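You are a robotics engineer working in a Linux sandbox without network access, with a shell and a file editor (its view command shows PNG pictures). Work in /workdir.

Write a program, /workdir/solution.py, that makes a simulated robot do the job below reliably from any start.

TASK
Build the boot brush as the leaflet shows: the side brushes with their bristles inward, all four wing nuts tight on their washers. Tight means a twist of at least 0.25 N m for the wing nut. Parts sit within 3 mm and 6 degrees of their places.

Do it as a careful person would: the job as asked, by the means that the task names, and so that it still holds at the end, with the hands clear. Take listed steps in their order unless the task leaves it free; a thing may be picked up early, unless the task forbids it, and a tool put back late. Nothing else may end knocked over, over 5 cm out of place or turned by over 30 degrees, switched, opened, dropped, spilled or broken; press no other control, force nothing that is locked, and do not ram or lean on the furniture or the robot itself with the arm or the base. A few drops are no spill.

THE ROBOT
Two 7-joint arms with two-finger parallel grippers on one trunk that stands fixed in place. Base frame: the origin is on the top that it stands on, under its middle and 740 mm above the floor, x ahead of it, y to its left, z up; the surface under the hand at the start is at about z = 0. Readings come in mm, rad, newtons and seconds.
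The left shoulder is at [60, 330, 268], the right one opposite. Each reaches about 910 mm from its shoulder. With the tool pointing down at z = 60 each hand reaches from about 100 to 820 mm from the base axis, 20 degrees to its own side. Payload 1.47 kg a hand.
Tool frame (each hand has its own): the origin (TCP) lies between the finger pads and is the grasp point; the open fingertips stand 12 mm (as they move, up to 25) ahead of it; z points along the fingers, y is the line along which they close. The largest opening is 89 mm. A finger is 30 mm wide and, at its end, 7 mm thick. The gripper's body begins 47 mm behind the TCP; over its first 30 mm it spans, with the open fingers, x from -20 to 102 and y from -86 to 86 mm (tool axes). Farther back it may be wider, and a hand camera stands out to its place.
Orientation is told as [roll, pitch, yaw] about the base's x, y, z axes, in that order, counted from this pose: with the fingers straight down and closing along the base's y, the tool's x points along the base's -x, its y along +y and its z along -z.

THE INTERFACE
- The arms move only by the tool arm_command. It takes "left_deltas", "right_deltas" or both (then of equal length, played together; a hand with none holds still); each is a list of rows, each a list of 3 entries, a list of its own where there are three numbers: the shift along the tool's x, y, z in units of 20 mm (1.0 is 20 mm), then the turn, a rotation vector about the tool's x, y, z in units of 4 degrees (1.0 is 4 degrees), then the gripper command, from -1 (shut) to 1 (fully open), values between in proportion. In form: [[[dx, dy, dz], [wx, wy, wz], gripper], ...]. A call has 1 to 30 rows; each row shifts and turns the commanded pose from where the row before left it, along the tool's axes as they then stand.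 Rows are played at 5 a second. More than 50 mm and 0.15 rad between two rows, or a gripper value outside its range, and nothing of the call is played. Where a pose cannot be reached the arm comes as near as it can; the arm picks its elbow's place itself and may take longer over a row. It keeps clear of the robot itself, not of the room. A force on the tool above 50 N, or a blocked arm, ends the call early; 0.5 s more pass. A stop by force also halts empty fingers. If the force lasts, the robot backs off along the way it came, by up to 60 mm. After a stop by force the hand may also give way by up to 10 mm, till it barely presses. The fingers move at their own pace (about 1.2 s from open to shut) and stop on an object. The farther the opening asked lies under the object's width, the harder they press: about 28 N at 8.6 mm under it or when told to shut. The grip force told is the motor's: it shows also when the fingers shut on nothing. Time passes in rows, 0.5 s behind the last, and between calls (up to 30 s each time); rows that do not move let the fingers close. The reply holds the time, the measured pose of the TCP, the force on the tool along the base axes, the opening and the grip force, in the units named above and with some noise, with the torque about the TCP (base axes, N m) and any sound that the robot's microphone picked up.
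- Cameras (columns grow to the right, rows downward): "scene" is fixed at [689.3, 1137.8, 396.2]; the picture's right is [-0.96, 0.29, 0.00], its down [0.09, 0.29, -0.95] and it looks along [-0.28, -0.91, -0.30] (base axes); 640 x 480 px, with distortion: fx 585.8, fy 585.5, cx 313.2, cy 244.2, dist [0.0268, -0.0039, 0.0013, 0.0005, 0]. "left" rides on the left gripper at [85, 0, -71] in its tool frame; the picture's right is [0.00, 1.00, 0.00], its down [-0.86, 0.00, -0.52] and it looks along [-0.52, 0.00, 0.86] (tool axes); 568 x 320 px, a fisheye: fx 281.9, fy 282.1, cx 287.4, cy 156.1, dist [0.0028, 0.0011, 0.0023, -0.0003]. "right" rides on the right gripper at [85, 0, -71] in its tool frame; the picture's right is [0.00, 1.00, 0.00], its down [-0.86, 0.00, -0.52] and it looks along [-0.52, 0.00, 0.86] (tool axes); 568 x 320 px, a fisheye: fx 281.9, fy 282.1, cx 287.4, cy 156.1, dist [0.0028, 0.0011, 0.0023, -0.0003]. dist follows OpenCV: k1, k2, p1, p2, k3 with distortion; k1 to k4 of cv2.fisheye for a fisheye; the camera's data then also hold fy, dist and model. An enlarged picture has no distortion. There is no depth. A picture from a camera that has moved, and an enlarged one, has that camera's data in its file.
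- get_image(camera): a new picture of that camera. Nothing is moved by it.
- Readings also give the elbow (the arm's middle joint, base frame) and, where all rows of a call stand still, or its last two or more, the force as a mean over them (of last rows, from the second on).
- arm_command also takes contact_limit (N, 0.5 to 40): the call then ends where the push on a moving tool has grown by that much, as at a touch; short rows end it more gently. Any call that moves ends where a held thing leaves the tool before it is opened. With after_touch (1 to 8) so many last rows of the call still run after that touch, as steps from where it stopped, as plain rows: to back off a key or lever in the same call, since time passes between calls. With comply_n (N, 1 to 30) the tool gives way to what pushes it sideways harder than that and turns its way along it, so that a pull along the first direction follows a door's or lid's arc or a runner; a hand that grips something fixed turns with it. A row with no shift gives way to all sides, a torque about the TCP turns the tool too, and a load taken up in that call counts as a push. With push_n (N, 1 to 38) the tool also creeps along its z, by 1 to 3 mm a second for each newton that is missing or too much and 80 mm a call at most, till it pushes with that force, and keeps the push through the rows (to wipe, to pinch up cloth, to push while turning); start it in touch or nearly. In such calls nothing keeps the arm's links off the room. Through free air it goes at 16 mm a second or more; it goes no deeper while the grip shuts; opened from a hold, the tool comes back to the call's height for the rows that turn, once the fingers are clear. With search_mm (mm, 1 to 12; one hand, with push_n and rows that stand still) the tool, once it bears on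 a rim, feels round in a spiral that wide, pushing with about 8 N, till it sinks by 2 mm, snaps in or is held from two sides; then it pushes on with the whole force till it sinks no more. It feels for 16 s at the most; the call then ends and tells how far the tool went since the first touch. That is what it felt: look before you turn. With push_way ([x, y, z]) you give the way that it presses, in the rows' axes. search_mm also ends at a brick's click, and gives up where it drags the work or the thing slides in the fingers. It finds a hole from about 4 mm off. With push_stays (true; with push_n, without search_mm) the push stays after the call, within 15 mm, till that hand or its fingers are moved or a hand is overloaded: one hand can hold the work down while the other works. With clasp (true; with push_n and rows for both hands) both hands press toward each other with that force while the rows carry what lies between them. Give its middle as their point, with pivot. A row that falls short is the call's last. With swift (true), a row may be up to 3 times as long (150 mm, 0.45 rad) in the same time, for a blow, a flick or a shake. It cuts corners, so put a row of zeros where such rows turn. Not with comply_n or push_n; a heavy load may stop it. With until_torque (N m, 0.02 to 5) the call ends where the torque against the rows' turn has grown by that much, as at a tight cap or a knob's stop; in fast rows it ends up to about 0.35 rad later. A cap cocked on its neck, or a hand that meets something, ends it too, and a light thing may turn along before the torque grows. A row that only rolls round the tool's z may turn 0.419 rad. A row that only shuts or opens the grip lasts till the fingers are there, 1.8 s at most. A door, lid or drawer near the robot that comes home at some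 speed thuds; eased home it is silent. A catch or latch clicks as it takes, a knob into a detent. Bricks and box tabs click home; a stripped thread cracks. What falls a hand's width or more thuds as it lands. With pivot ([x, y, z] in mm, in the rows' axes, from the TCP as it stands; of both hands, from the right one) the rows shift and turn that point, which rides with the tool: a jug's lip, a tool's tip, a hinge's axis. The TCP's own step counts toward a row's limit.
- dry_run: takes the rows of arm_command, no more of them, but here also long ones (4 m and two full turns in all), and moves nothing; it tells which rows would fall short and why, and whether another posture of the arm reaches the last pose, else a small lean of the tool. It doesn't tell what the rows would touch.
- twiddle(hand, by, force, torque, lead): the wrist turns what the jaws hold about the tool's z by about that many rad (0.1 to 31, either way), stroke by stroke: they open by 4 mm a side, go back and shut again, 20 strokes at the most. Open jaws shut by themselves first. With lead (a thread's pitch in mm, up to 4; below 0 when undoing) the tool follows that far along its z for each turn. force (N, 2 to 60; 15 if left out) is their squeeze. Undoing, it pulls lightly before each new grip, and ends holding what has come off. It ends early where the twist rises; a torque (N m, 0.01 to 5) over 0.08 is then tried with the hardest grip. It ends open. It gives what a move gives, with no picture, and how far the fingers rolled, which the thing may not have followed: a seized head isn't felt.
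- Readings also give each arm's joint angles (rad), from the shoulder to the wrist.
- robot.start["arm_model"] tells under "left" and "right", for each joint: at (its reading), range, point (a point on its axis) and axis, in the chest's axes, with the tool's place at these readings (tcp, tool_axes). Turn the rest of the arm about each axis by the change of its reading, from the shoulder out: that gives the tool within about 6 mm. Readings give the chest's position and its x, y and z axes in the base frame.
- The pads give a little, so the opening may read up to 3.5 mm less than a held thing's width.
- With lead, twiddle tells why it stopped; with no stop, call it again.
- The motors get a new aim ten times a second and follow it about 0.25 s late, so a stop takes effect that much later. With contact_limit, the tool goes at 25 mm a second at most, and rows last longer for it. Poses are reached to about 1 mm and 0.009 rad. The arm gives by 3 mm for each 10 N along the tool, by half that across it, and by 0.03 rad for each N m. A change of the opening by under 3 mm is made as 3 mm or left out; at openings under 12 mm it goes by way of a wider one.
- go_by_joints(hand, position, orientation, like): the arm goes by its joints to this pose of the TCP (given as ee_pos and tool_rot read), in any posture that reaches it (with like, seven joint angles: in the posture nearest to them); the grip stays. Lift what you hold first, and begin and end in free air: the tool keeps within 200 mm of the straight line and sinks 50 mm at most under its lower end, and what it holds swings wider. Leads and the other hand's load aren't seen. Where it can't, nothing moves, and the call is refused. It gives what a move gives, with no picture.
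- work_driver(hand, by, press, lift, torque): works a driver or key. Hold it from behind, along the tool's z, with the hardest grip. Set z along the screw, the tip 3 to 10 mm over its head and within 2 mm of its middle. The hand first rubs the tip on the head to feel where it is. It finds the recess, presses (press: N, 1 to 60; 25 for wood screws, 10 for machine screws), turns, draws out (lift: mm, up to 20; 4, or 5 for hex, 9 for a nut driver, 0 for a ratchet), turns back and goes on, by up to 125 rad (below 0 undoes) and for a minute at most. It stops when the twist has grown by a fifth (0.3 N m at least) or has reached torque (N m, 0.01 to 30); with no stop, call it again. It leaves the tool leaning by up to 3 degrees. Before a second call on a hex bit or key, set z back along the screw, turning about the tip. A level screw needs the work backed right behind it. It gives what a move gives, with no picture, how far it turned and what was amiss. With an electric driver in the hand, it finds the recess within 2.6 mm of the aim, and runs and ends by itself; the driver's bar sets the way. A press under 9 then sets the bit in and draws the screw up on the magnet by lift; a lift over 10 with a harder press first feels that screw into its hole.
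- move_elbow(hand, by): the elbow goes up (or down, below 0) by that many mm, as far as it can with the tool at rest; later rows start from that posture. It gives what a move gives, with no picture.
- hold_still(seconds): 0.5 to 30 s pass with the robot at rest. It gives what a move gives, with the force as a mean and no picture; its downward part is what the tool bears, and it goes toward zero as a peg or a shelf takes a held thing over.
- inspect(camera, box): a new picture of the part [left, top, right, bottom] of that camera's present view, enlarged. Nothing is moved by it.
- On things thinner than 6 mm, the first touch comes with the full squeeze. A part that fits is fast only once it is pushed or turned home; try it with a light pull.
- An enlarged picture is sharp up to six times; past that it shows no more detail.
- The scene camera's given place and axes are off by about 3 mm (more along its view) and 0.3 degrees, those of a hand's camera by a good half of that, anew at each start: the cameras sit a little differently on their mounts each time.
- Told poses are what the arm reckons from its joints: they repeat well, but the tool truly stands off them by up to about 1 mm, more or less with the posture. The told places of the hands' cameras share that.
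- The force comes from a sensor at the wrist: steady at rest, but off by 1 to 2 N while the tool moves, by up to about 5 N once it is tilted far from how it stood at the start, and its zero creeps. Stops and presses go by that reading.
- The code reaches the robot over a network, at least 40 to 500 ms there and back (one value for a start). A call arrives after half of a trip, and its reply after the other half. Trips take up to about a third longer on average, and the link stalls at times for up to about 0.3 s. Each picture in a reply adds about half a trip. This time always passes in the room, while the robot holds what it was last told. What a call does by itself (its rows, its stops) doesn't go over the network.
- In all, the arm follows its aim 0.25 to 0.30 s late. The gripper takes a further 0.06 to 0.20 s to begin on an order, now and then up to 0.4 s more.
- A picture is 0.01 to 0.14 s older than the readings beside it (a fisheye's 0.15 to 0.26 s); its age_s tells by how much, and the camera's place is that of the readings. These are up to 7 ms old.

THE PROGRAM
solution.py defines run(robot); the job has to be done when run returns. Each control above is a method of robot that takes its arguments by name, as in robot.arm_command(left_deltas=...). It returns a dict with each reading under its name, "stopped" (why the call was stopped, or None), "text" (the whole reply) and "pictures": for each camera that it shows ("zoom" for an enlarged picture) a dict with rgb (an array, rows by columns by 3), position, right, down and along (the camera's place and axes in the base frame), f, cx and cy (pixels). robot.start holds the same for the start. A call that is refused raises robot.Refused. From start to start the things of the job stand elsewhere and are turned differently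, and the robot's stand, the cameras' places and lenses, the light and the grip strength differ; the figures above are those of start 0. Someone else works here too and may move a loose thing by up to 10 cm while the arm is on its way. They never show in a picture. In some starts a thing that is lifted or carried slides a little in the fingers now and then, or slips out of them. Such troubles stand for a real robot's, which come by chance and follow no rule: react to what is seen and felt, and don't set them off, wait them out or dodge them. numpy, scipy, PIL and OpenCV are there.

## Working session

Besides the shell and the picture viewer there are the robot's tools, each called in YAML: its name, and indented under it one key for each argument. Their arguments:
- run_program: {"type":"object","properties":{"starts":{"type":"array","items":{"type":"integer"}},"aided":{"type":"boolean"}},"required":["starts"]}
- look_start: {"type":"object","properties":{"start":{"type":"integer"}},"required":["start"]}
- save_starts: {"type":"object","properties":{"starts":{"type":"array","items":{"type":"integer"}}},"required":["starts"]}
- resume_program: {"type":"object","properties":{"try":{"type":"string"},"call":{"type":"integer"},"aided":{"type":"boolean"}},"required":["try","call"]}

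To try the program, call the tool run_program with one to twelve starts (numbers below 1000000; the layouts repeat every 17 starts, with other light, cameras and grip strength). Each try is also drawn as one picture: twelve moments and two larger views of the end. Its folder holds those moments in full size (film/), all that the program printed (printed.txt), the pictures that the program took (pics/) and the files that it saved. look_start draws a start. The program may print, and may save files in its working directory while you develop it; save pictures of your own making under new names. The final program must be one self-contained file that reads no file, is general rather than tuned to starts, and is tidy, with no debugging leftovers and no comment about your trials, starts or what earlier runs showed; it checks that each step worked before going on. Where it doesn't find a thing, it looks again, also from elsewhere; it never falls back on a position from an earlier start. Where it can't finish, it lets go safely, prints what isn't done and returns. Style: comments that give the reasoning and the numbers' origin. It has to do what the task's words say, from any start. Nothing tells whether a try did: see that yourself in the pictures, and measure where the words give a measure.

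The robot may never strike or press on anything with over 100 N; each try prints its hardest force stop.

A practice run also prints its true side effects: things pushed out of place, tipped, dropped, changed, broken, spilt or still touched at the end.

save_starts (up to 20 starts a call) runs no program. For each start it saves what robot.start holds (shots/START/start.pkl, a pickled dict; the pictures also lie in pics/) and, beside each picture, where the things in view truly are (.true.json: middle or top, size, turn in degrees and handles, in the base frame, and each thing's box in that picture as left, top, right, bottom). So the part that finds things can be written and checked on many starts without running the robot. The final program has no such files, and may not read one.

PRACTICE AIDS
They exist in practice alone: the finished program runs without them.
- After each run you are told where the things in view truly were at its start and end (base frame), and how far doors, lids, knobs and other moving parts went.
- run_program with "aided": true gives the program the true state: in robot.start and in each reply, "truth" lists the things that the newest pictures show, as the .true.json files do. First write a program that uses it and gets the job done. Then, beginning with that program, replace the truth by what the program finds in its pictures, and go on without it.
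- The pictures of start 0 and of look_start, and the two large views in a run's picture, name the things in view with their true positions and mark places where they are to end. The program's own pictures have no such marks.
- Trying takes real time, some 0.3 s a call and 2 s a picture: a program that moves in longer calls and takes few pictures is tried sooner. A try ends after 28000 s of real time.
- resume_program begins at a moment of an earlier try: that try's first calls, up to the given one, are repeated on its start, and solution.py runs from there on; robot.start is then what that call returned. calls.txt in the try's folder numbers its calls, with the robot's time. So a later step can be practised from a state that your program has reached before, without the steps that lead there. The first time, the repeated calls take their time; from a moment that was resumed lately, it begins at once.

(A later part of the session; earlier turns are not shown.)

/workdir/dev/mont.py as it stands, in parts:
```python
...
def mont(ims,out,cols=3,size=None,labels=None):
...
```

```bash
cd /workdir; d=$(ls -d runs/* | tail -1); echo $d; cat $d/printed.txt
```

```text
runs/013_start0
328.2 spin 180 [409.3, 361.8, 144.1] 19.8 [-1.9, 0.6, 0.1] [0.06, 0.02, 0.04] 21.2 0.6 [([409.0, 362.0, 128.0], -133.0, 0)] []
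338.6 spin 205 [408.9, 362.0, 144.4] 20.2 [0.0, 0.1, 0.4] [0.02, 0.02, 0.04] 21.6 1.3 [([409.0, 362.0, 127.0], 48.0, 0)] []
347.2 spin 60 [409.2, 362.3, 144.1] 165.0 [0.1, -0.4, 0.2] [0.01, 0.0, 0.04] 22.0 1.1 [([409.0, 362.0, 127.0], 13.0, 0)] []
348.3 spin 4 [409.1, 362.2, 144.5] 161.1 [-0.1, 0.1, 0.1] [0.04, 0.0, 0.04] 22.0 0.7 [([409.0, 362.0, 127.0], 10.0, 0)] []
349.4 spin 4 [409.0, 362.2, 144.4] 157.3 [-0.1, -0.3, 0.3] [0.0, -0.03, 0.03] 22.0 1.2 [([409.0, 362.0, 127.0], 6.0, 0)] []
350.4 spin 4 [409.2, 362.2, 144.4] 153.4 [-0.1, -0.5, 0.1] [0.01, 0.03, 0.03] 22.0 0.8 [([409.0, 362.0, 127.0], 2.0, 0)] []
351.5 spin 4 [409.2, 362.2, 144.3] 149.2 [-0.1, 0.0, 0.2] [0.02, -0.02, 0.03] 22.0 1.1 [([409.0, 362.0, 127.0], -2.0, 0)] []
352.6 spin 4 [409.2, 362.2, 144.3] 145.0 [-0.2, -0.3, 0.3] [0.03, -0.02, 0.04] 22.0 0.5 [([409.0, 362.0, 127.0], -7.0, 0)] []
353.7 spin 4 [409.2, 362.2, 144.3] 141.1 [0.1, -0.6, 0.2] [0.01, 0.0, 0.04] 22.0 1.6 [([409.0, 362.0, 127.0], -10.0, 0)] []
354.8 spin 4 [409.1, 362.2, 144.3] 137.3 [0.0, -0.3, 0.2] [0.04, 0.0, 0.03] 22.0 0.7 [([409.0, 362.0, 127.0], -14.0, 0)] []
355.9 spin 4 [409.1, 362.1, 144.3] 133.1 [-0.1, 0.2, 0.1] [0.01, 0.0, 0.04] 22.0 1.0 [([409.0, 362.0, 127.0], -18.0, 0)] []
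356.9 spin 4 [409.1, 362.2, 144.2] 129.2 [-0.1, -0.6, 0.2] [0.03, -0.03, 0.04] 22.0 1.5 [([409.0, 362.0, 127.0], -22.0, 0)] []
358.8 spin 4 [409.0, 362.3, 144.1] 125.1 [0.0, -0.1, 0.1] [0.0, 0.02, 0.0] 20.8 0.0 [([409.0, 362.0, 127.0], -34.0, 0)] []
359.9 spin 4 [408.9, 362.0, 144.8] 121.1 [0.1, -0.2, 0.3] [0.02, 0.02, -0.01] 20.8 0.1 [([409.0, 362.0, 127.0], -34.0, 0)] []
360.9 spin 4 [409.1, 362.2, 144.3] 117.2 [0.0, -0.3, 0.5] [0.03, -0.01, 0.07] 22.0 2.3 [([409.0, 362.0, 127.0], -34.0, 0)] []
362.0 spin 4 [409.1, 362.2, 144.2] 113.3 [0.1, -0.5, 0.2] [-0.01, 0.02, 0.13] 22.4 2.7 [([409.0, 362.0, 127.0], -37.0, 0)] []
363.1 spin 4 [409.1, 362.2, 144.2] 109.3 [0.0, 0.0, 0.2] [0.02, -0.01, 0.19] 22.4 3.9 [([409.0, 362.0, 127.0], -41.0, 0)] []
364.7 spin 4 [409.1, 362.1, 144.2] 105.0 [-0.1, -0.2, 0.1] [0.02, -0.02, 0.0] 20.8 0.0 [([409.0, 362.0, 127.0], -50.0, 0)] []
365.8 spin 4 [409.0, 362.3, 144.1] 101.4 [-0.2, -0.3, 0.1] [0.01, 0.0, 0.08] 22.0 2.2 [([409.0, 362.0, 127.0], -50.0, 0)] []
367.6 spin 4 [409.1, 362.2, 144.2] 97.0 [-0.1, -0.1, 0.1] [0.01, -0.02, 0.0] 24.0 1.3 [([409.0, 362.0, 127.0], -56.0, 0)] []
369.4 spin 4 [409.0, 362.4, 144.2] 94.2 [-0.7, -0.7, 0.3] [0.01, -0.04, 0.83] 20.8 23.9 [([409.0, 362.0, 127.0], -58.0, 0)] []
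370.8 spin 1.5 [408.9, 362.5, 144.2] 93.0 [-0.7, -0.7, 0.6] [0.03, 0.0, 0.88] 21.6 26.1 [([409.0, 362.0, 127.0], -58.0, 0)] []
372.4 spin 1.5 [409.0, 362.4, 144.2] 91.1 [-0.4, -0.5, 0.3] [0.0, -0.03, 0.58] 22.8 16.7 [([409.0, 362.0, 127.0], -59.0, 0)] []
373.2 spin 1.5 [408.9, 362.5, 144.2] 90.1 [-0.6, -0.7, 0.3] [-0.03, -0.01, 0.91] 23.2 17.3 [([409.0, 362.0, 127.0], -59.0, 0)] []
374.1 spin 1.5 [409.0, 362.5, 144.1] 88.9 [-0.7, -0.7, 0.3] [0.03, 0.02, 1.02] 24.0 18.6 [([409.0, 362.0, 127.0], -59.0, 0)] []
375.5 spin 1.5 [409.1, 362.4, 144.0] 87.4 [0.4, -1.8, 0.1] [-0.06, -0.03, 0.81] 24.4 17.3 [([409.0, 362.0, 127.0], -60.0, 0)] []
376.9 spin 1.5 [409.1, 362.6, 144.0] 85.7 [-3.3, 0.1, 1.5] [0.05, 0.03, 0.85] 25.2 17.3 [([409.0, 362.0, 127.0], -61.0, 0)] []
379.2 spin 1.5 [409.2, 362.4, 143.9] 83.7 [0.2, -0.5, 0.1] [-0.08, -0.06, 0.78] 26.0 16.6 [([409.0, 362.0, 127.0], -62.0, 0)] []
380.1 spin 1.5 [409.0, 363.3, 144.3] 82.4 [-1.1, 2.8, 0.1] [0.02, -0.04, 0.63] 26.4 17.9 [([409.0, 362.0, 127.0], -62.0, 0)] []
381.9 spin 1.5 [409.1, 363.7, 144.4] 80.5 [-2.2, 3.8, 0.1] [0.02, -0.04, 0.6] 26.8 16.6 [([409.0, 362.0, 127.0], -63.0, 0)] []
382.7 spin 1.5 [409.1, 363.8, 144.4] 79.7 [-1.3, 6.2, 0.2] [0.04, -0.04, 0.65] 27.2 17.0 [([409.0, 362.0, 127.0], -63.0, 0)] []
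383.6 spin 1.5 [408.9, 364.1, 144.2] 78.2 [-0.8, 6.0, 0.2] [0.05, -0.04, 0.71] 27.6 19.0 [([409.0, 362.0, 127.0], -63.0, 0)] []
385.0 spin 1.5 [409.0, 364.6, 144.2] 76.5 [-0.9, 5.7, 0.1] [0.16, 0.0, 0.61] 28.0 18.0 [([409.0, 362.0, 127.0], -63.0, 0)] []
385.9 spin 1.5 [409.4, 364.8, 144.6] 75.3 [-0.3, 7.4, 0.1] [0.1, -0.06, 0.7] 28.4 19.2 [([409.0, 362.0, 127.0], -64.0, 0)] []
386.8 spin 1.5 [409.5, 365.1, 144.6] 73.9 [0.1, 7.6, 0.1] [0.13, 0.0, 0.71] 28.8 19.9 [([409.0, 362.0, 127.0], -64.0, 0)] []
 389.2 [408.8, 366.6, 144.6] [0.2 4.5 1.4] rot [ 0.1 -0.7 75.1] F [0.0, -0.3, 0.1] T [0.03, 0.0, 0.01] op 51.6 0.0 []
```

```bash
cd /workdir; ls; ls runs; cat dev/lib0.py; cat dev/lib1.py; cat dev/geo.py; cat dev/mont.py
```

```text
dev
pics
runs
shots
solution.py
start0
002_start0
003_start0
004_start0
005_start0
006_start0
007_start0
008_start0
009_start0
010_start0
011_start0
012_start0
013_start0
import numpy as np, pickle, time
from scipy.spatial.transform import Rotation as Ro
np.set_printoptions(precision=2,suppress=True,linewidth=150)
R0=np.diag([-1.,1,-1])
def Rz(a): return Ro.from_rotvec([0,0,a]).as_matrix()
def down(yaw,tilt=0): return Rz(np.radians(yaw))@R0@Ro.from_rotvec([0,np.radians(tilt),0]).as_matrix()
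class B:
    def __init__(s,robot):
        s.r=robot; s.last=robot.start; s.g={h:robot.start[h+'_opening']/88.8*2-1 for h in('left','right')}; s.log=[]
    def call(s,name,**k):
        r=getattr(s.r,name)(**k)
        if 'left_ee_pos' in r: s.last=r
        return r
    def pose(s,h): return np.array(s.last[h+'_ee_pos']),Ro.from_euler('xyz',s.last[h+'_tool_rot']).as_matrix()@R0
    def rows(s,h,p,R,step=40,g=None,ang=.14):
        p0,Rc=s.pose(h); p=np.array(p,float)
        if R is None: R=Rc
        w=Ro.from_matrix(Rc.T@R).as_rotvec()
        n=int(max(1,np.ceil(np.linalg.norm(p-p0)/step),np.ceil(np.linalg.norm(w)/ang)))
        rows=[]
        for i in range(n):
            rows.append([list(Rc.T@(p-p0)/n/20),list(np.degrees(w/n)/4),float(np.clip(s.g[h],-1,1))])
            Rc=Rc@Ro.from_rotvec(w/n).as_matrix()
        return rows
    def move(s,h,p,R=None,step=40,open=None,**k):
        if open is not None: s.g[h]=open/88.8*2-1
        rows=s.rows(h,p,R,step)
        for i in range(0,len(rows),30):
            r=s.call('arm_command',**{h+'_deltas':rows[i:i+30]},**k)
            if r['stopped']: print('STOP',r['stopped']); break
        return r
    def grip(s,h,open):
        s.g[h]=open/88.8*2-1
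        return s.call('arm_command',**{h+'_deltas':[[[0,0,0],[0,0,0],s.g[h]]]})
    def pic(s,h,box=None,tag=''):
        if box is not None:
            W,H=(640,480) if h=='scene' else (568,320)
            box=np.array(box,float)
            for i,m in((0,W),(1,H)):
                box[[i,i+2]]+=max(0,-box[i])-max(0,box[i+2]-m)
            box=np.clip(box,0,[W,H,W,H])
        r=s.r.get_image(camera=h) if box is None else s.r.inspect(camera=h,box=[float(b) for b in box])
        p=list(r['pictures'].values())[0]; p=dict(p); p['tag']=tag; p['hand']=h; p['state']={k:v for k,v in s.last.items() if k not in('pictures','text')}; p['truth']=r.get('truth')
        s.log.append(p); return p
    def zoomat(s,h,X,half=47,tag=''):
        if h=='scene':
            c=s.r.start['pictures']['scene']; d=np.array(X)-c['position']; z=d@c['along']
            u,v=c['cx']+c['f']*(d@c['right'])/z,c['cy']+c['f']*(d@c['down'])/z
            return s.pic(h,[u-half*4/3,v-half,u+half*4/3,v+half],tag)
        p,R=s.pose(h); d=R.T@(np.array(X)-p)-[85,0,-71]
        x,y,z=d@[0,1,0],d@[-.8566,0,-.516],d@[-.516,0,.8566]
        r=np.hypot(x,y); th=np.arctan2(r,z); u,v=287.4+282*th*x/r,156.1+282*th*y/r
        return s.pic(h,[u-half,v-half,u+half,v+half],tag)
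    def show(s,h,tag=''):
        r=s.last; print(tag,r['time_s'],r[h+'_ee_pos'],r[h+'_tool_rot'],'F',r[h+'_wrist_force'],'T',r[h+'_torque'],'op',r[h+'_opening'],r[h+'_gripper_force'],'q',r[h+'_joint angles'],r['stopped'])
    def save(s,name='log.pkl'): pickle.dump(s.log,open(name,'wb'))
def tip(o): return 25.3-52+np.sqrt(52**2-(o/2-9.7)**2)
class H(B):
    def __init__(s,robot):
        B.__init__(s,robot); s.c={h:s.pose(h) for h in('left','right')}
        for h in('left','right'):
            if robot.start[h+'_gripper_force']>5: s.g[h]=-1
    def play(s,h,path,**k):
        cp,cR=s.c[h]; rows=[]; pp=[(cp,cR)]+list(path)
        for (a,A),(p,R) in zip(pp,pp[1:]):
            rows.append([list(A.T@(p-a)/20),list(np.degrees(Ro.from_matrix(A.T@R).as_rotvec())/4),float(np.clip(s.g[h],-1,1))])
        for i in range(0,len(rows),30):
            r=s.call('arm_command',**{h+'_deltas':rows[i:i+30]},**k)
            if r['stopped']:
                print('STOP',r['stopped'][:110]); m,M=s.pose(h)
                j=np.argmin([np.linalg.norm(p-m)+100*np.linalg.norm(Ro.from_matrix(R.T@M).as_rotvec()) for p,R in pp])
                d=pp[-1][0]-cp; n=np.linalg.norm(d)
                s.c[h]=(cp+d*((m-cp)@d)/n**2 if n>.5 else cp, pp[j][1] if np.allclose(cR,pp[-1][1]) else M); return r
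        s.c[h]=pp[-1]
        if any(x in k for x in('push_n','comply_n')): s.c[h]=s.pose(h)
        return r
    def yaw(s,h):
        p,R=s.c[h]; return np.degrees(np.arctan2(-R[0,1],R[1,1]))
    def tilt(s,h):
        p,R=s.c[h]; return np.degrees(np.arcsin(R[2,0]))
    def az(s,h,p): return np.degrees(np.arctan2(p[1]-(330 if h=='left' else -330),p[0]-60))
    def to(s,h,p,yaw=None,tilt=None,step=40,still=0,**k):
        cp,cR=s.c[h]; p=np.array(p,float); y0,t0=s.yaw(h),s.tilt(h)
        y1=y0 if yaw is None else yaw; t1=t0 if tilt is None else tilt
        y0=s.az(h,cp)+(y0-s.az(h,cp))%360; y1=s.az(h,p)+(y1-s.az(h,p))%360
        n=int(max(1,np.ceil(np.linalg.norm(p-cp)/step),np.ceil(np.hypot(y1-y0,t1-t0)/7.5)))
        path=[(cp+(p-cp)*f,down(y0+(y1-y0)*f,t0+(t1-t0)*f)) for f in np.arange(1,n+1)/n]
        return s.play(h,path+[path[-1]]*still,**k)
    def up(s,h,z,**k): return s.to(h,[*s.c[h][0][:2],z],**k)
    def over(s,h,p,yaw,tilt=0,z=240):
        if s.c[h][0][2]<z-1: s.up(h,z)
        s.to(h,[p[0],p[1],z],yaw,tilt); return s.to(h,p,still=1)
    def things(s,name):
        t=s.r.get_image(camera='scene')['truth']; return [x for x in t if x['name']==name]
    def show(s,h,tag=''):
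        r=s.last; print(tag,r['time_s'],r[h+'_ee_pos'],np.array(r[h+'_ee_pos'])-s.c[h][0],'rot',np.degrees(r[h+'_tool_rot']).round(1),'F',r[h+'_wrist_force'],'T',r[h+'_torque'],'op',r[h+'_opening'],r[h+'_gripper_force'],[l for l in r['text'].split('\n') if not l.startswith(('left','right','chest','time_s','stopped in'))])
import numpy as np,cv2,pickle,json
np.set_printoptions(precision=2,suppress=True,linewidth=150)
def proj(p,X):
    d=np.asarray(X,float)-p['position']; x,y,z=d@np.array(p['right']),d@np.array(p['down']),d@np.array(p['along'])
    return np.stack([p['cx']+p['f']*x/z,p['cy']+p['f']*y/z],-1)
def ray(p,u,v): return np.array(p['along'])+(u-p['cx'])/p['f']*np.array(p['right'])+(v-p['cy'])/p['f']*np.array(p['down'])
def back(p,u,v,z):
    r=ray(p,u,v); return p['position']+r*(z-p['position'][2])/r[2]
def tri(obs):
    A=0;b=0
    for p,u,v in obs:
        r=ray(p,u,v); r/=np.linalg.norm(r); M=np.eye(3)-np.outer(r,r); A=A+M; b=b+M@np.array(p['position'])
    return np.linalg.solve(A,b)
def loadpic(f):
    p=json.load(open(f+'.json')); p={k:(np.array(v) if isinstance(v,list) else v) for k,v in p.items()}; p['rgb']=cv2.imread(f+'.png')[...,::-1].copy(); return p
import sys,pickle,numpy as np,cv2
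def mont(ims,out,cols=3,size=None,labels=None):
    if size: ims=[cv2.resize(i,None,fx=size/max(i.shape[:2]),fy=size/max(i.shape[:2]),interpolation=cv2.INTER_AREA) for i in ims]
    h=max(i.shape[0] for i in ims); w=max(i.shape[1] for i in ims); cols=min(cols,len(ims))
    W=np.zeros((h*((len(ims)+cols-1)//cols),w*cols,3),np.uint8)
    for k,i in enumerate(ims):
        if i.ndim==2: i=np.dstack([i]*3)
        i=np.ascontiguousarray(np.clip(i,0,255).astype(np.uint8))
        if labels is not None: cv2.putText(i,str(labels[k]),(3,14),0,.5,(255,255,0),1)
        W[h*(k//cols):h*(k//cols)+i.shape[0],w*(k%cols):w*(k%cols)+i.shape[1]]=i
    cv2.imwrite(out,W[...,::-1])
if __name__=='__main__':
    L=pickle.load(open(sys.argv[1]+'/log.pkl','rb')); idx=eval(sys.argv[2]) if len(sys.argv)>2 else range(len(L))
    mont([L[i]['rgb'] for i in idx],'/tmp/m.png',int(sys.argv[3]) if len(sys.argv)>3 else 3,int(sys.argv[4]) if len(sys.argv)>4 else None,[f"{i} {L[i]['tag']}" for i in idx])
```

```bash
cd /workdir; ls shots/0 shots/0/pics; cat shots/0/pics/*scene.true.json | head -80; python3 -c "
import pickle
s=pickle.load(open('shots/0/start.pkl','rb'))
for k,v in s.items():
    if k not in('pictures','text'): print(k,v)
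"
```

```text
shots/0:
pics
start.pkl

shots/0/pics:
000_left.json
000_left.png
000_left.true.json
000_right.json
000_right.png
000_right.true.json
000_scene.json
000_scene.png
000_scene.true.json
{"time_s": 0.0, "things": [{"name": "boot brush base", "centre": [407.0, 230.0, 66.0], "size": [270.0, 220.0, 131.0], "yaw": -135.0, "tilt": 0, "foot_top_z": [0.0, 131.0], "box": [218, 206, 402, 338]}, {"name": "sole brush", "centre": [540.0, 398.0, 22.0], "size": [54.0, 130.0, 43.0], "yaw": -136.0, "tilt": 0, "foot_top_z": [0.0, 43.0], "box": [212, 311, 310, 370]}, {"name": "mud scraper", "centre": [571.0, 452.0, 20.0], "size": [26.0, 130.0, 40.0], "yaw": -132.0, "tilt": 0, "foot_top_z": [0.0, 40.0], "box": [201, 338, 295, 388]}, {"name": "side brush", "centre": [701.0, 326.0, 25.0], "size": [220.0, 55.0, 50.0], "yaw": 46.0, "tilt": 0, "foot_top_z": [0.0, 50.0], "box": [62, 284, 190, 379]}, {"name": "sole brush", "centre": [249.0, 109.0, 22.0], "size": [54.0, 130.0, 43.0], "yaw": -129.0, "tilt": 0, "foot_top_z": [0.0, 43.0], "box": [343, 239, 408, 273]}, {"name": "mud scraper", "centre": [117.0, 125.0, 20.0], "size": [26.0, 130.0, 40.0], "yaw": -133.0, "tilt": 0, "foot_top_z": [0.0, 40.0], "box": [403, 240, 470, 268]}, {"name": "side brush", "centre": [317.0, -91.0, 25.0], "size": [220.0, 55.0, 50.0], "yaw": 41.0, "tilt": 0, "foot_top_z": [0.0, 50.0], "box": [274, 207, 339, 253]}, {"name": "green spacer", "centre": [587.0, 189.0, 18.0], "size": [20.0, 19.0, 36.0], "yaw": -129.0, "tilt": 0, "foot_top_z": [0.0, 36.0], "box": [202, 279, 215, 301]}, {"name": "thick washer", "centre": [506.0, 547.0, 4.0], "size": [24.0, 23.0, 8.0], "yaw": -132.0, "tilt": 0, "foot_top_z": [0.0, 8.0], "box": [305, 392, 325, 408]}, {"name": "green spacer", "centre": [626.0, 331.0, 18.0], "size": [20.0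, 19.0, 36.0], "yaw": -157.0, "tilt": 0, "foot_top_z": [0.0, 36.0], "box": [186, 314, 202, 342]}, {"name": "thick washer", "centre": [606.0, 528.0, 4.0], "size": [24.0, 23.0, 8.0], "yaw": -127.0, "tilt": 0, "foot_top_z": [0.0, 8.0], "box": [220, 397, 240, 414]}, {"name": "green spacer", "centre": [435.0, 40.0, 18.0], "size": [20.0, 19.0, 36.0], "yaw": -122.0, "tilt": 0, "foot_top_z": [0.0, 36.0], "box": [270, 245, 280, 265]}, {"name": "thick washer", "centre": [107.0, 50.0, 4.0], "size": [24.0, 23.0, 8.0], "yaw": -125.0, "tilt": 0, "foot_top_z": [0.0, 8.0]}, {"name": "green spacer", "centre": [281.0, -5.0, 18.0], "size": [20.0, 19.0, 36.0], "yaw": -111.0, "tilt": 0, "foot_top_z": [0.0, 36.0], "box": [334, 233, 344, 252]}, {"name": "thick washer", "centre": [145.0, 172.0, 4.0], "size": [24.0, 23.0, 8.0], "yaw": -157.0, "tilt": 0, "foot_top_z": [0.0, 8.0], "box": [429, 265, 441, 272]}, {"name": "wing nut", "centre": [708.0, 455.0, 11.0], "size": [40.0, 18.0, 22.0], "yaw": -122.0, "tilt": 0, "foot_top_z": [0.0, 22.0], "box": [127, 367, 148, 394]}]}stopped None
time_s 0.0
left_ee_pos [411.5, 491.4, 298.8]
left_tool_rot [0.0, 0.0, 0.002]
left_wrist_force [0.0, 0.0, 0.0]
left_torque [0.0, 0.0, 0.0]
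left_opening 88.8
left_gripper_force 0.0
left_joint angles [-0.82, -0.333, 0.335, 2.154, 0.113, 1.306, 2.611]
left_elbow [38.8, 283.0, 561.0]
right_ee_pos [457.5, 68.6, 254.2]
right_tool_rot [-0.002, 0.002, -0.002]
right_wrist_force [0.0, 0.0, 0.0]
right_torque [0.0, 0.0, 0.0]
right_opening 88.8
right_gripper_force 0.1
right_joint angles [0.723, 0.304, 0.077, 1.578, -0.024, 1.262, -2.339]
right_elbow [161.0, -236.2, 532.0]
chest position [0.1, -0.1, 268.1]
chest axes [[1.0, 0.0, 0.0], [0.0, 1.0, 0.0], [0.0, 0.0, 1.0]]
arm_model {'left': {'at': [-0.82083, -0.33266, 0.33475, 2.15356, 0.11257, 1.30481, 2.61101], 'range': [[-3.05433, 3.05433], [-2.02458, 2.05949], [-3.05433, 3.05433], [-0.05236, 3.15905], [-3.05433, 3.05433], [-1.65806, 3.10669], [-3.05433, 3.05433]], 'point': [[60.0, 330.0, 0.0], [60.0, 330.0, 0.0], [-5.2, 260.0, 277.0], [39.4, 282.5, 293.2], [345.9, 453.2, 277.5], [345.9, 453.2, 277.5], [411.4, 491.7, 180.5]], 'axis': [[0.0, 0.0, -1.0], [-0.7317, 0.6816, 0.0], [0.2226, 0.2389, -0.9452], [-0.4794, 0.871, 0.1073], [-0.8313, -0.4899, 0.2627], [-0.508, 0.8614, -0.0011], [-0.0008, 0.0009, 1.0]], 'slides': [False, False, False, False, False, False, False], 'tcp': [411.5, 491.5, 30.7], 'tool_axes': [[-1.0, -0.0023, -0.0008], [-0.0023, 1.0, -0.0009], [0.0008, -0.0009, -1.0]]}, 'right': {'at': [0.72222, 0.30439, 0.07679, 1.57725, -0.02374, 1.26257, -2.33787], 'range': [[-3.05433, 3.05433], [-2.02458, 2.05949], [-3.05433, 3.05433], [-0.05236, 3.15905], [-3.05433, 3.05433], [-1.65806, 3.10669], [-3.05433, 3.05433]], 'point': [[60.0, -330.0, 0.0], [60.0, -330.0, 0.0], [125.9, -271.9, 279.6], [160.7, -235.9, 263.9], [405.1, 14.4, 233.2], [405.1, 14.4, 233.2], [457.7, 69.0, 136.0]], 'axis': [[0.0, 0.0, 1.0], [-0.661, 0.7503, 0.0], [0.2249, 0.1982, 0.954], [-0.714, 0.6998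, 0.023], [0.6616, 0.6851, -0.305], [-0.7193, 0.6947, 0.0003], [-0.0015, -0.001, -1.0]], 'slides': [False, False, False, False, False, False, False], 'tcp': [457.5, 68.8, -13.7], 'tool_axes': [[-1.0, 0.001, 0.0015], [0.0009, 1.0, -0.001], [-0.0015, -0.001, -1.0]]}}
```

View /workdir/start0/pics/000_scene.png

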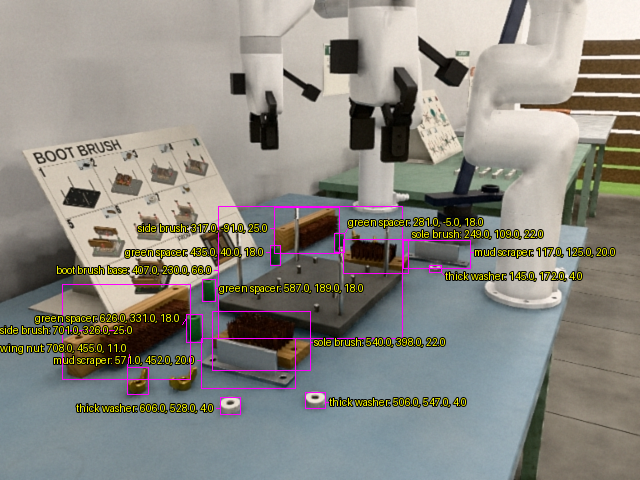

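```bash
cd /workdir; python3 - <<'E'
import pickle
for r in ('003','004','006','008','010','012'):
    L=pickle.load(open(f'runs/{r}_start0/log.pkl','rb'))
    print(r,[(i,p['tag'],p['rgb'].shape[:2]) for i,p in enumerate(L)])
print({k:(v if k not in('rgb','state','truth') else '..') for k,v in L[0].items()})
E
python3 dev/mont.py runs/004_start0 "range(6)" 3 560
```

```text
003 [(0, 'top', (320, 568)), (1, 'topz', (568, 568)), (2, 'top', (320, 568)), (3, 'topz', (568, 568)), (4, 'top', (320, 568)), (5, 'topz', (568, 568)), (6, 'top', (320, 568)), (7, 'topz', (568, 568)), (8, 'top', (320, 568)), (9, 'topz', (568, 568))]
004 [(0, 'top', (320, 568)), (1, 'topz', (568, 568)), (2, 'corner', (568, 568)), (3, 'corner', (568, 568)), (4, 'corner', (568, 568)), (5, 'corner', (568, 568)), (6, 'top', (320, 568)), (7, 'topz', (568, 568)), (8, 'top', (320, 568)), (9, 'topz', (568, 568)), (10, 'corner', (568, 568)), (11, 'corner', (568, 568)), (12, 'corner', (568, 568)), (13, 'corner', (568, 568)), (14, 'top', (320, 568)), (15, 'topz', (568, 568)), (16, 'sole', (568, 568)), (17, 'scr', (568, 568)), (18, 'wash', (568, 568)), (19, 'spacer', (568, 568))]
006 [(0, 'hand', (480, 640)), (1, 'hand20', (480, 640)), (2, 'hand', (480, 640)), (3, 'hand0', (480, 640)), (4, 'f0', (568, 568)), (5, 'hand20', (480, 640)), (6, 'f20', (568, 568)), (7, 'hand40', (480, 640)), (8, 'f40', (568, 568)), (9, 'hand60', (480, 640)), (10, 'f60', (568, 568)), (11, 'hand88', (480, 640)), (12, 'f88', (568, 568)), (13, 'nut', (568, 568)), (14, 'nut', (568, 568)), (15, 'nut', (568, 568)), (16, 'nut', (568, 568)), (17, 'nut', (480, 640))]
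008 [(0, 'sole brush pre', (568, 568)), (1, 'sole brush held', (568, 568)), (2, 'sole brush over', (568, 568)), (3, 'sole brush over', (480, 640)), (4, 'sole brush in', (480, 640)), (5, 'sole brush done', (568, 568)), (6, 'mud scraper pre', (568, 568)), (7, 'mud scraper held', (568, 568)), (8, 'mud scraper over', (568, 568)), (9, 'mud scraper over', (480, 640)), (10, 'mud scraper in', (480, 640)), (11, 'mud scraper done', (568, 568)), (12, 'green spacer pre', (568, 568)), (13, 'green spacer held', (568, 568)), (14, 'green spacer over', (568, 568)), (15, 'green spacer over', (480, 640)), (16, 'green spacer in', (480, 640)), (17, 'green spacer done', (568, 568)), (18, 'green spacer pre', (568, 568)), (19, 'green spacer held', (568, 568)), (20, 'green spacer over', (568, 568)), (21, 'green spacer over', (480, 640)), (22, 'green spacer in', (480, 640)), (23, 'green spacer done', (568, 568)), (24, 'side brush pre', (568, 568)), (25, 'side brush held', (568, 568)), (26, 'side brush over', (568, 568)), (27, 'side brush over', (480, 640)), (28, 'side brush in', (480, 640)), (29, 'side brush done', (568, 568))]
010 [(0, 'thick washer pre', (568, 568)), (1, 'thick washer held', (568, 568)), (2, 'thick washer over', (568, 568)), (3, 'thick washer over', (480, 640)), (4, 'thick washer in', (480, 640)), (5, 'thick washer done', (568, 568)), (6, 'wing nut pre', (568, 568)), (7, 'wing nut held', (568, 568)), (8, 'wing nut over', (568, 568)), (9, 'wing nut over', (480, 640)), (10, 'wing nut in', (480, 640))]
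012 [(0, 'nut', (480, 640)), (1, 'nut', (480, 640)), (2, 'nut', (568, 568))]
{'position': array([ 689.3, 1137.8,  396.2]), 'right': array([-0.9561,  0.2929,  0.    ]), 'down': array([ 0.0884,  0.2887, -0.9533]), 'along': array([-0.2792, -0.9115, -0.3019]), 'f': 3513.8, 'cx': 155.2, 'cy': 200.0, 'age_s': 0.104, 'rgb': '..', 'tag': 'nut', 'hand': 'scene', 'state': '..', 'truth': '..'}
```

View /tmp/m.png

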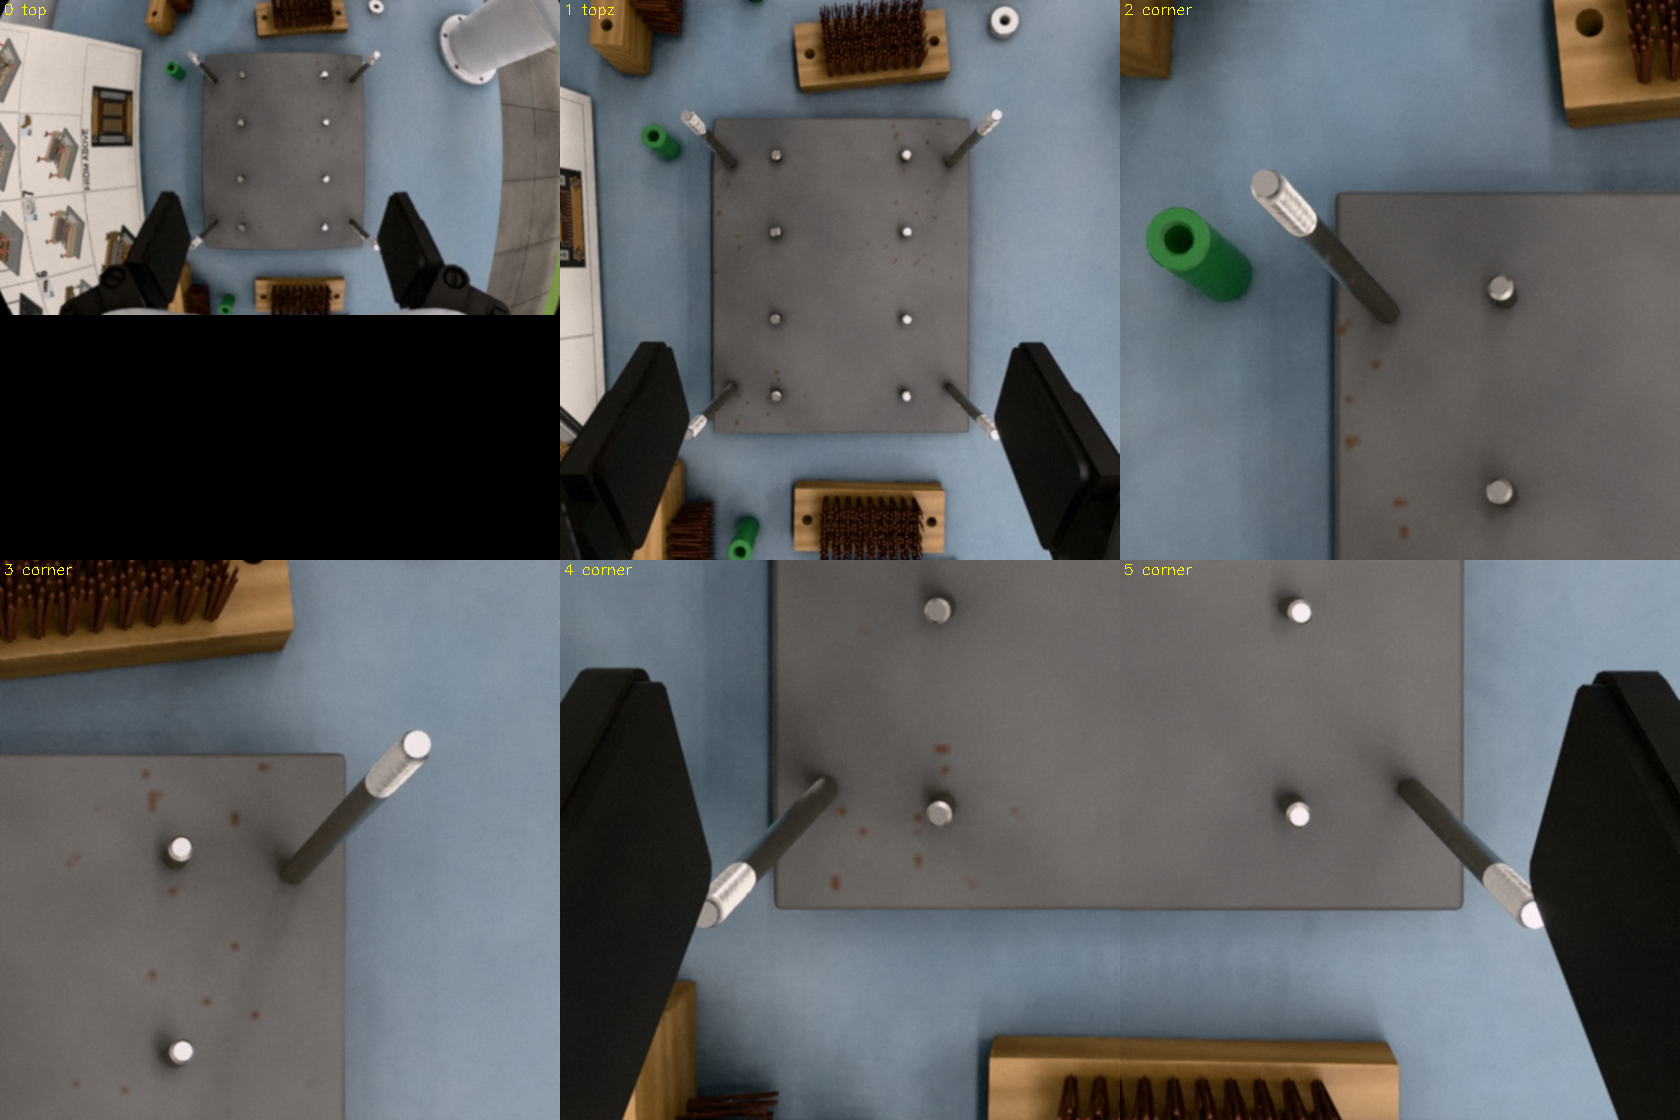

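```bash
cd /workdir; python3 - <<'E'
import pickle,sys
sys.path.insert(0,'dev')
from mont import mont
L=pickle.load(open('runs/008_start0/log.pkl','rb'))
idx=[0,1,2,5,6,7,8,11,12,13,14,17,24,25,26,29]
mont([L[i]['rgb'] for i in idx],'/tmp/m2.png',4,420,[f"{i} {L[i]['tag']}" for i in idx])
L=pickle.load(open('runs/010_start0/log.pkl','rb'))
idx=[0,1,2,5,6,7,8]
L2=pickle.load(open('runs/012_start0/log.pkl','rb'))
mont([L[i]['rgb'] for i in idx]+[L2[2]['rgb']],'/tmp/m3.png',4,420,[f"{i} {L[i]['tag']}" for i in idx]+['x'])
print({k:(v if k not in('rgb','state','truth') else '..') for k,v in L[0].items()})
L=pickle.load(open('runs/004_start0/log.pkl','rb'))
print({k:(v if k not in('rgb','state','truth') else '..') for k,v in L[0].items()})
print({k:(v if k not in('rgb','state','truth') else '..') for k,v in L[1].items()})
E
```

```text
{'position': array([566.3, 607.3, 154.5]), 'right': array([ 0.7094, -0.7049, -0.0028]), 'down': array([-0.6024, -0.6083,  0.5169]), 'along': array([-0.3661, -0.3649, -0.8561]), 'f': 1666.1, 'cx': 275.4, 'cy': 328.5, 'age_s': 0.216, 'rgb': '..', 'tag': 'thick washer pre', 'hand': 'left', 'state': '..', 'truth': '..'}
{'position': array([406.7, 229.9, 380.9]), 'right': array([-7.065e-01,  7.077e-01, -3.000e-04]), 'down': array([0.7077, 0.7065, 0.0054]), 'along': array([ 0.004 ,  0.0036, -1.    ]), 'f': 281.9, 'cx': 287.4, 'cy': 156.1, 'fy': 282.1, 'dist': array([ 0.0028,  0.0011,  0.0023, -0.0003]), 'model': 'fisheye', 'age_s': 0.221, 'rgb': '..', 'tag': 'top', 'hand': 'left', 'state': '..', 'truth': '..'}
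{'position': array([406.7, 229.9, 380.9]), 'right': array([-7.065e-01,  7.077e-01, -2.000e-04]), 'down': array([0.7077, 0.7065, 0.0055]), 'along': array([ 0.004 ,  0.0037, -1.    ]), 'f': 430.6, 'cx': 284.7, 'cy': 284.0, 'age_s': 0.203, 'rgb': '..', 'tag': 'topz', 'hand': 'left', 'state': '..', 'truth': '..'}
```

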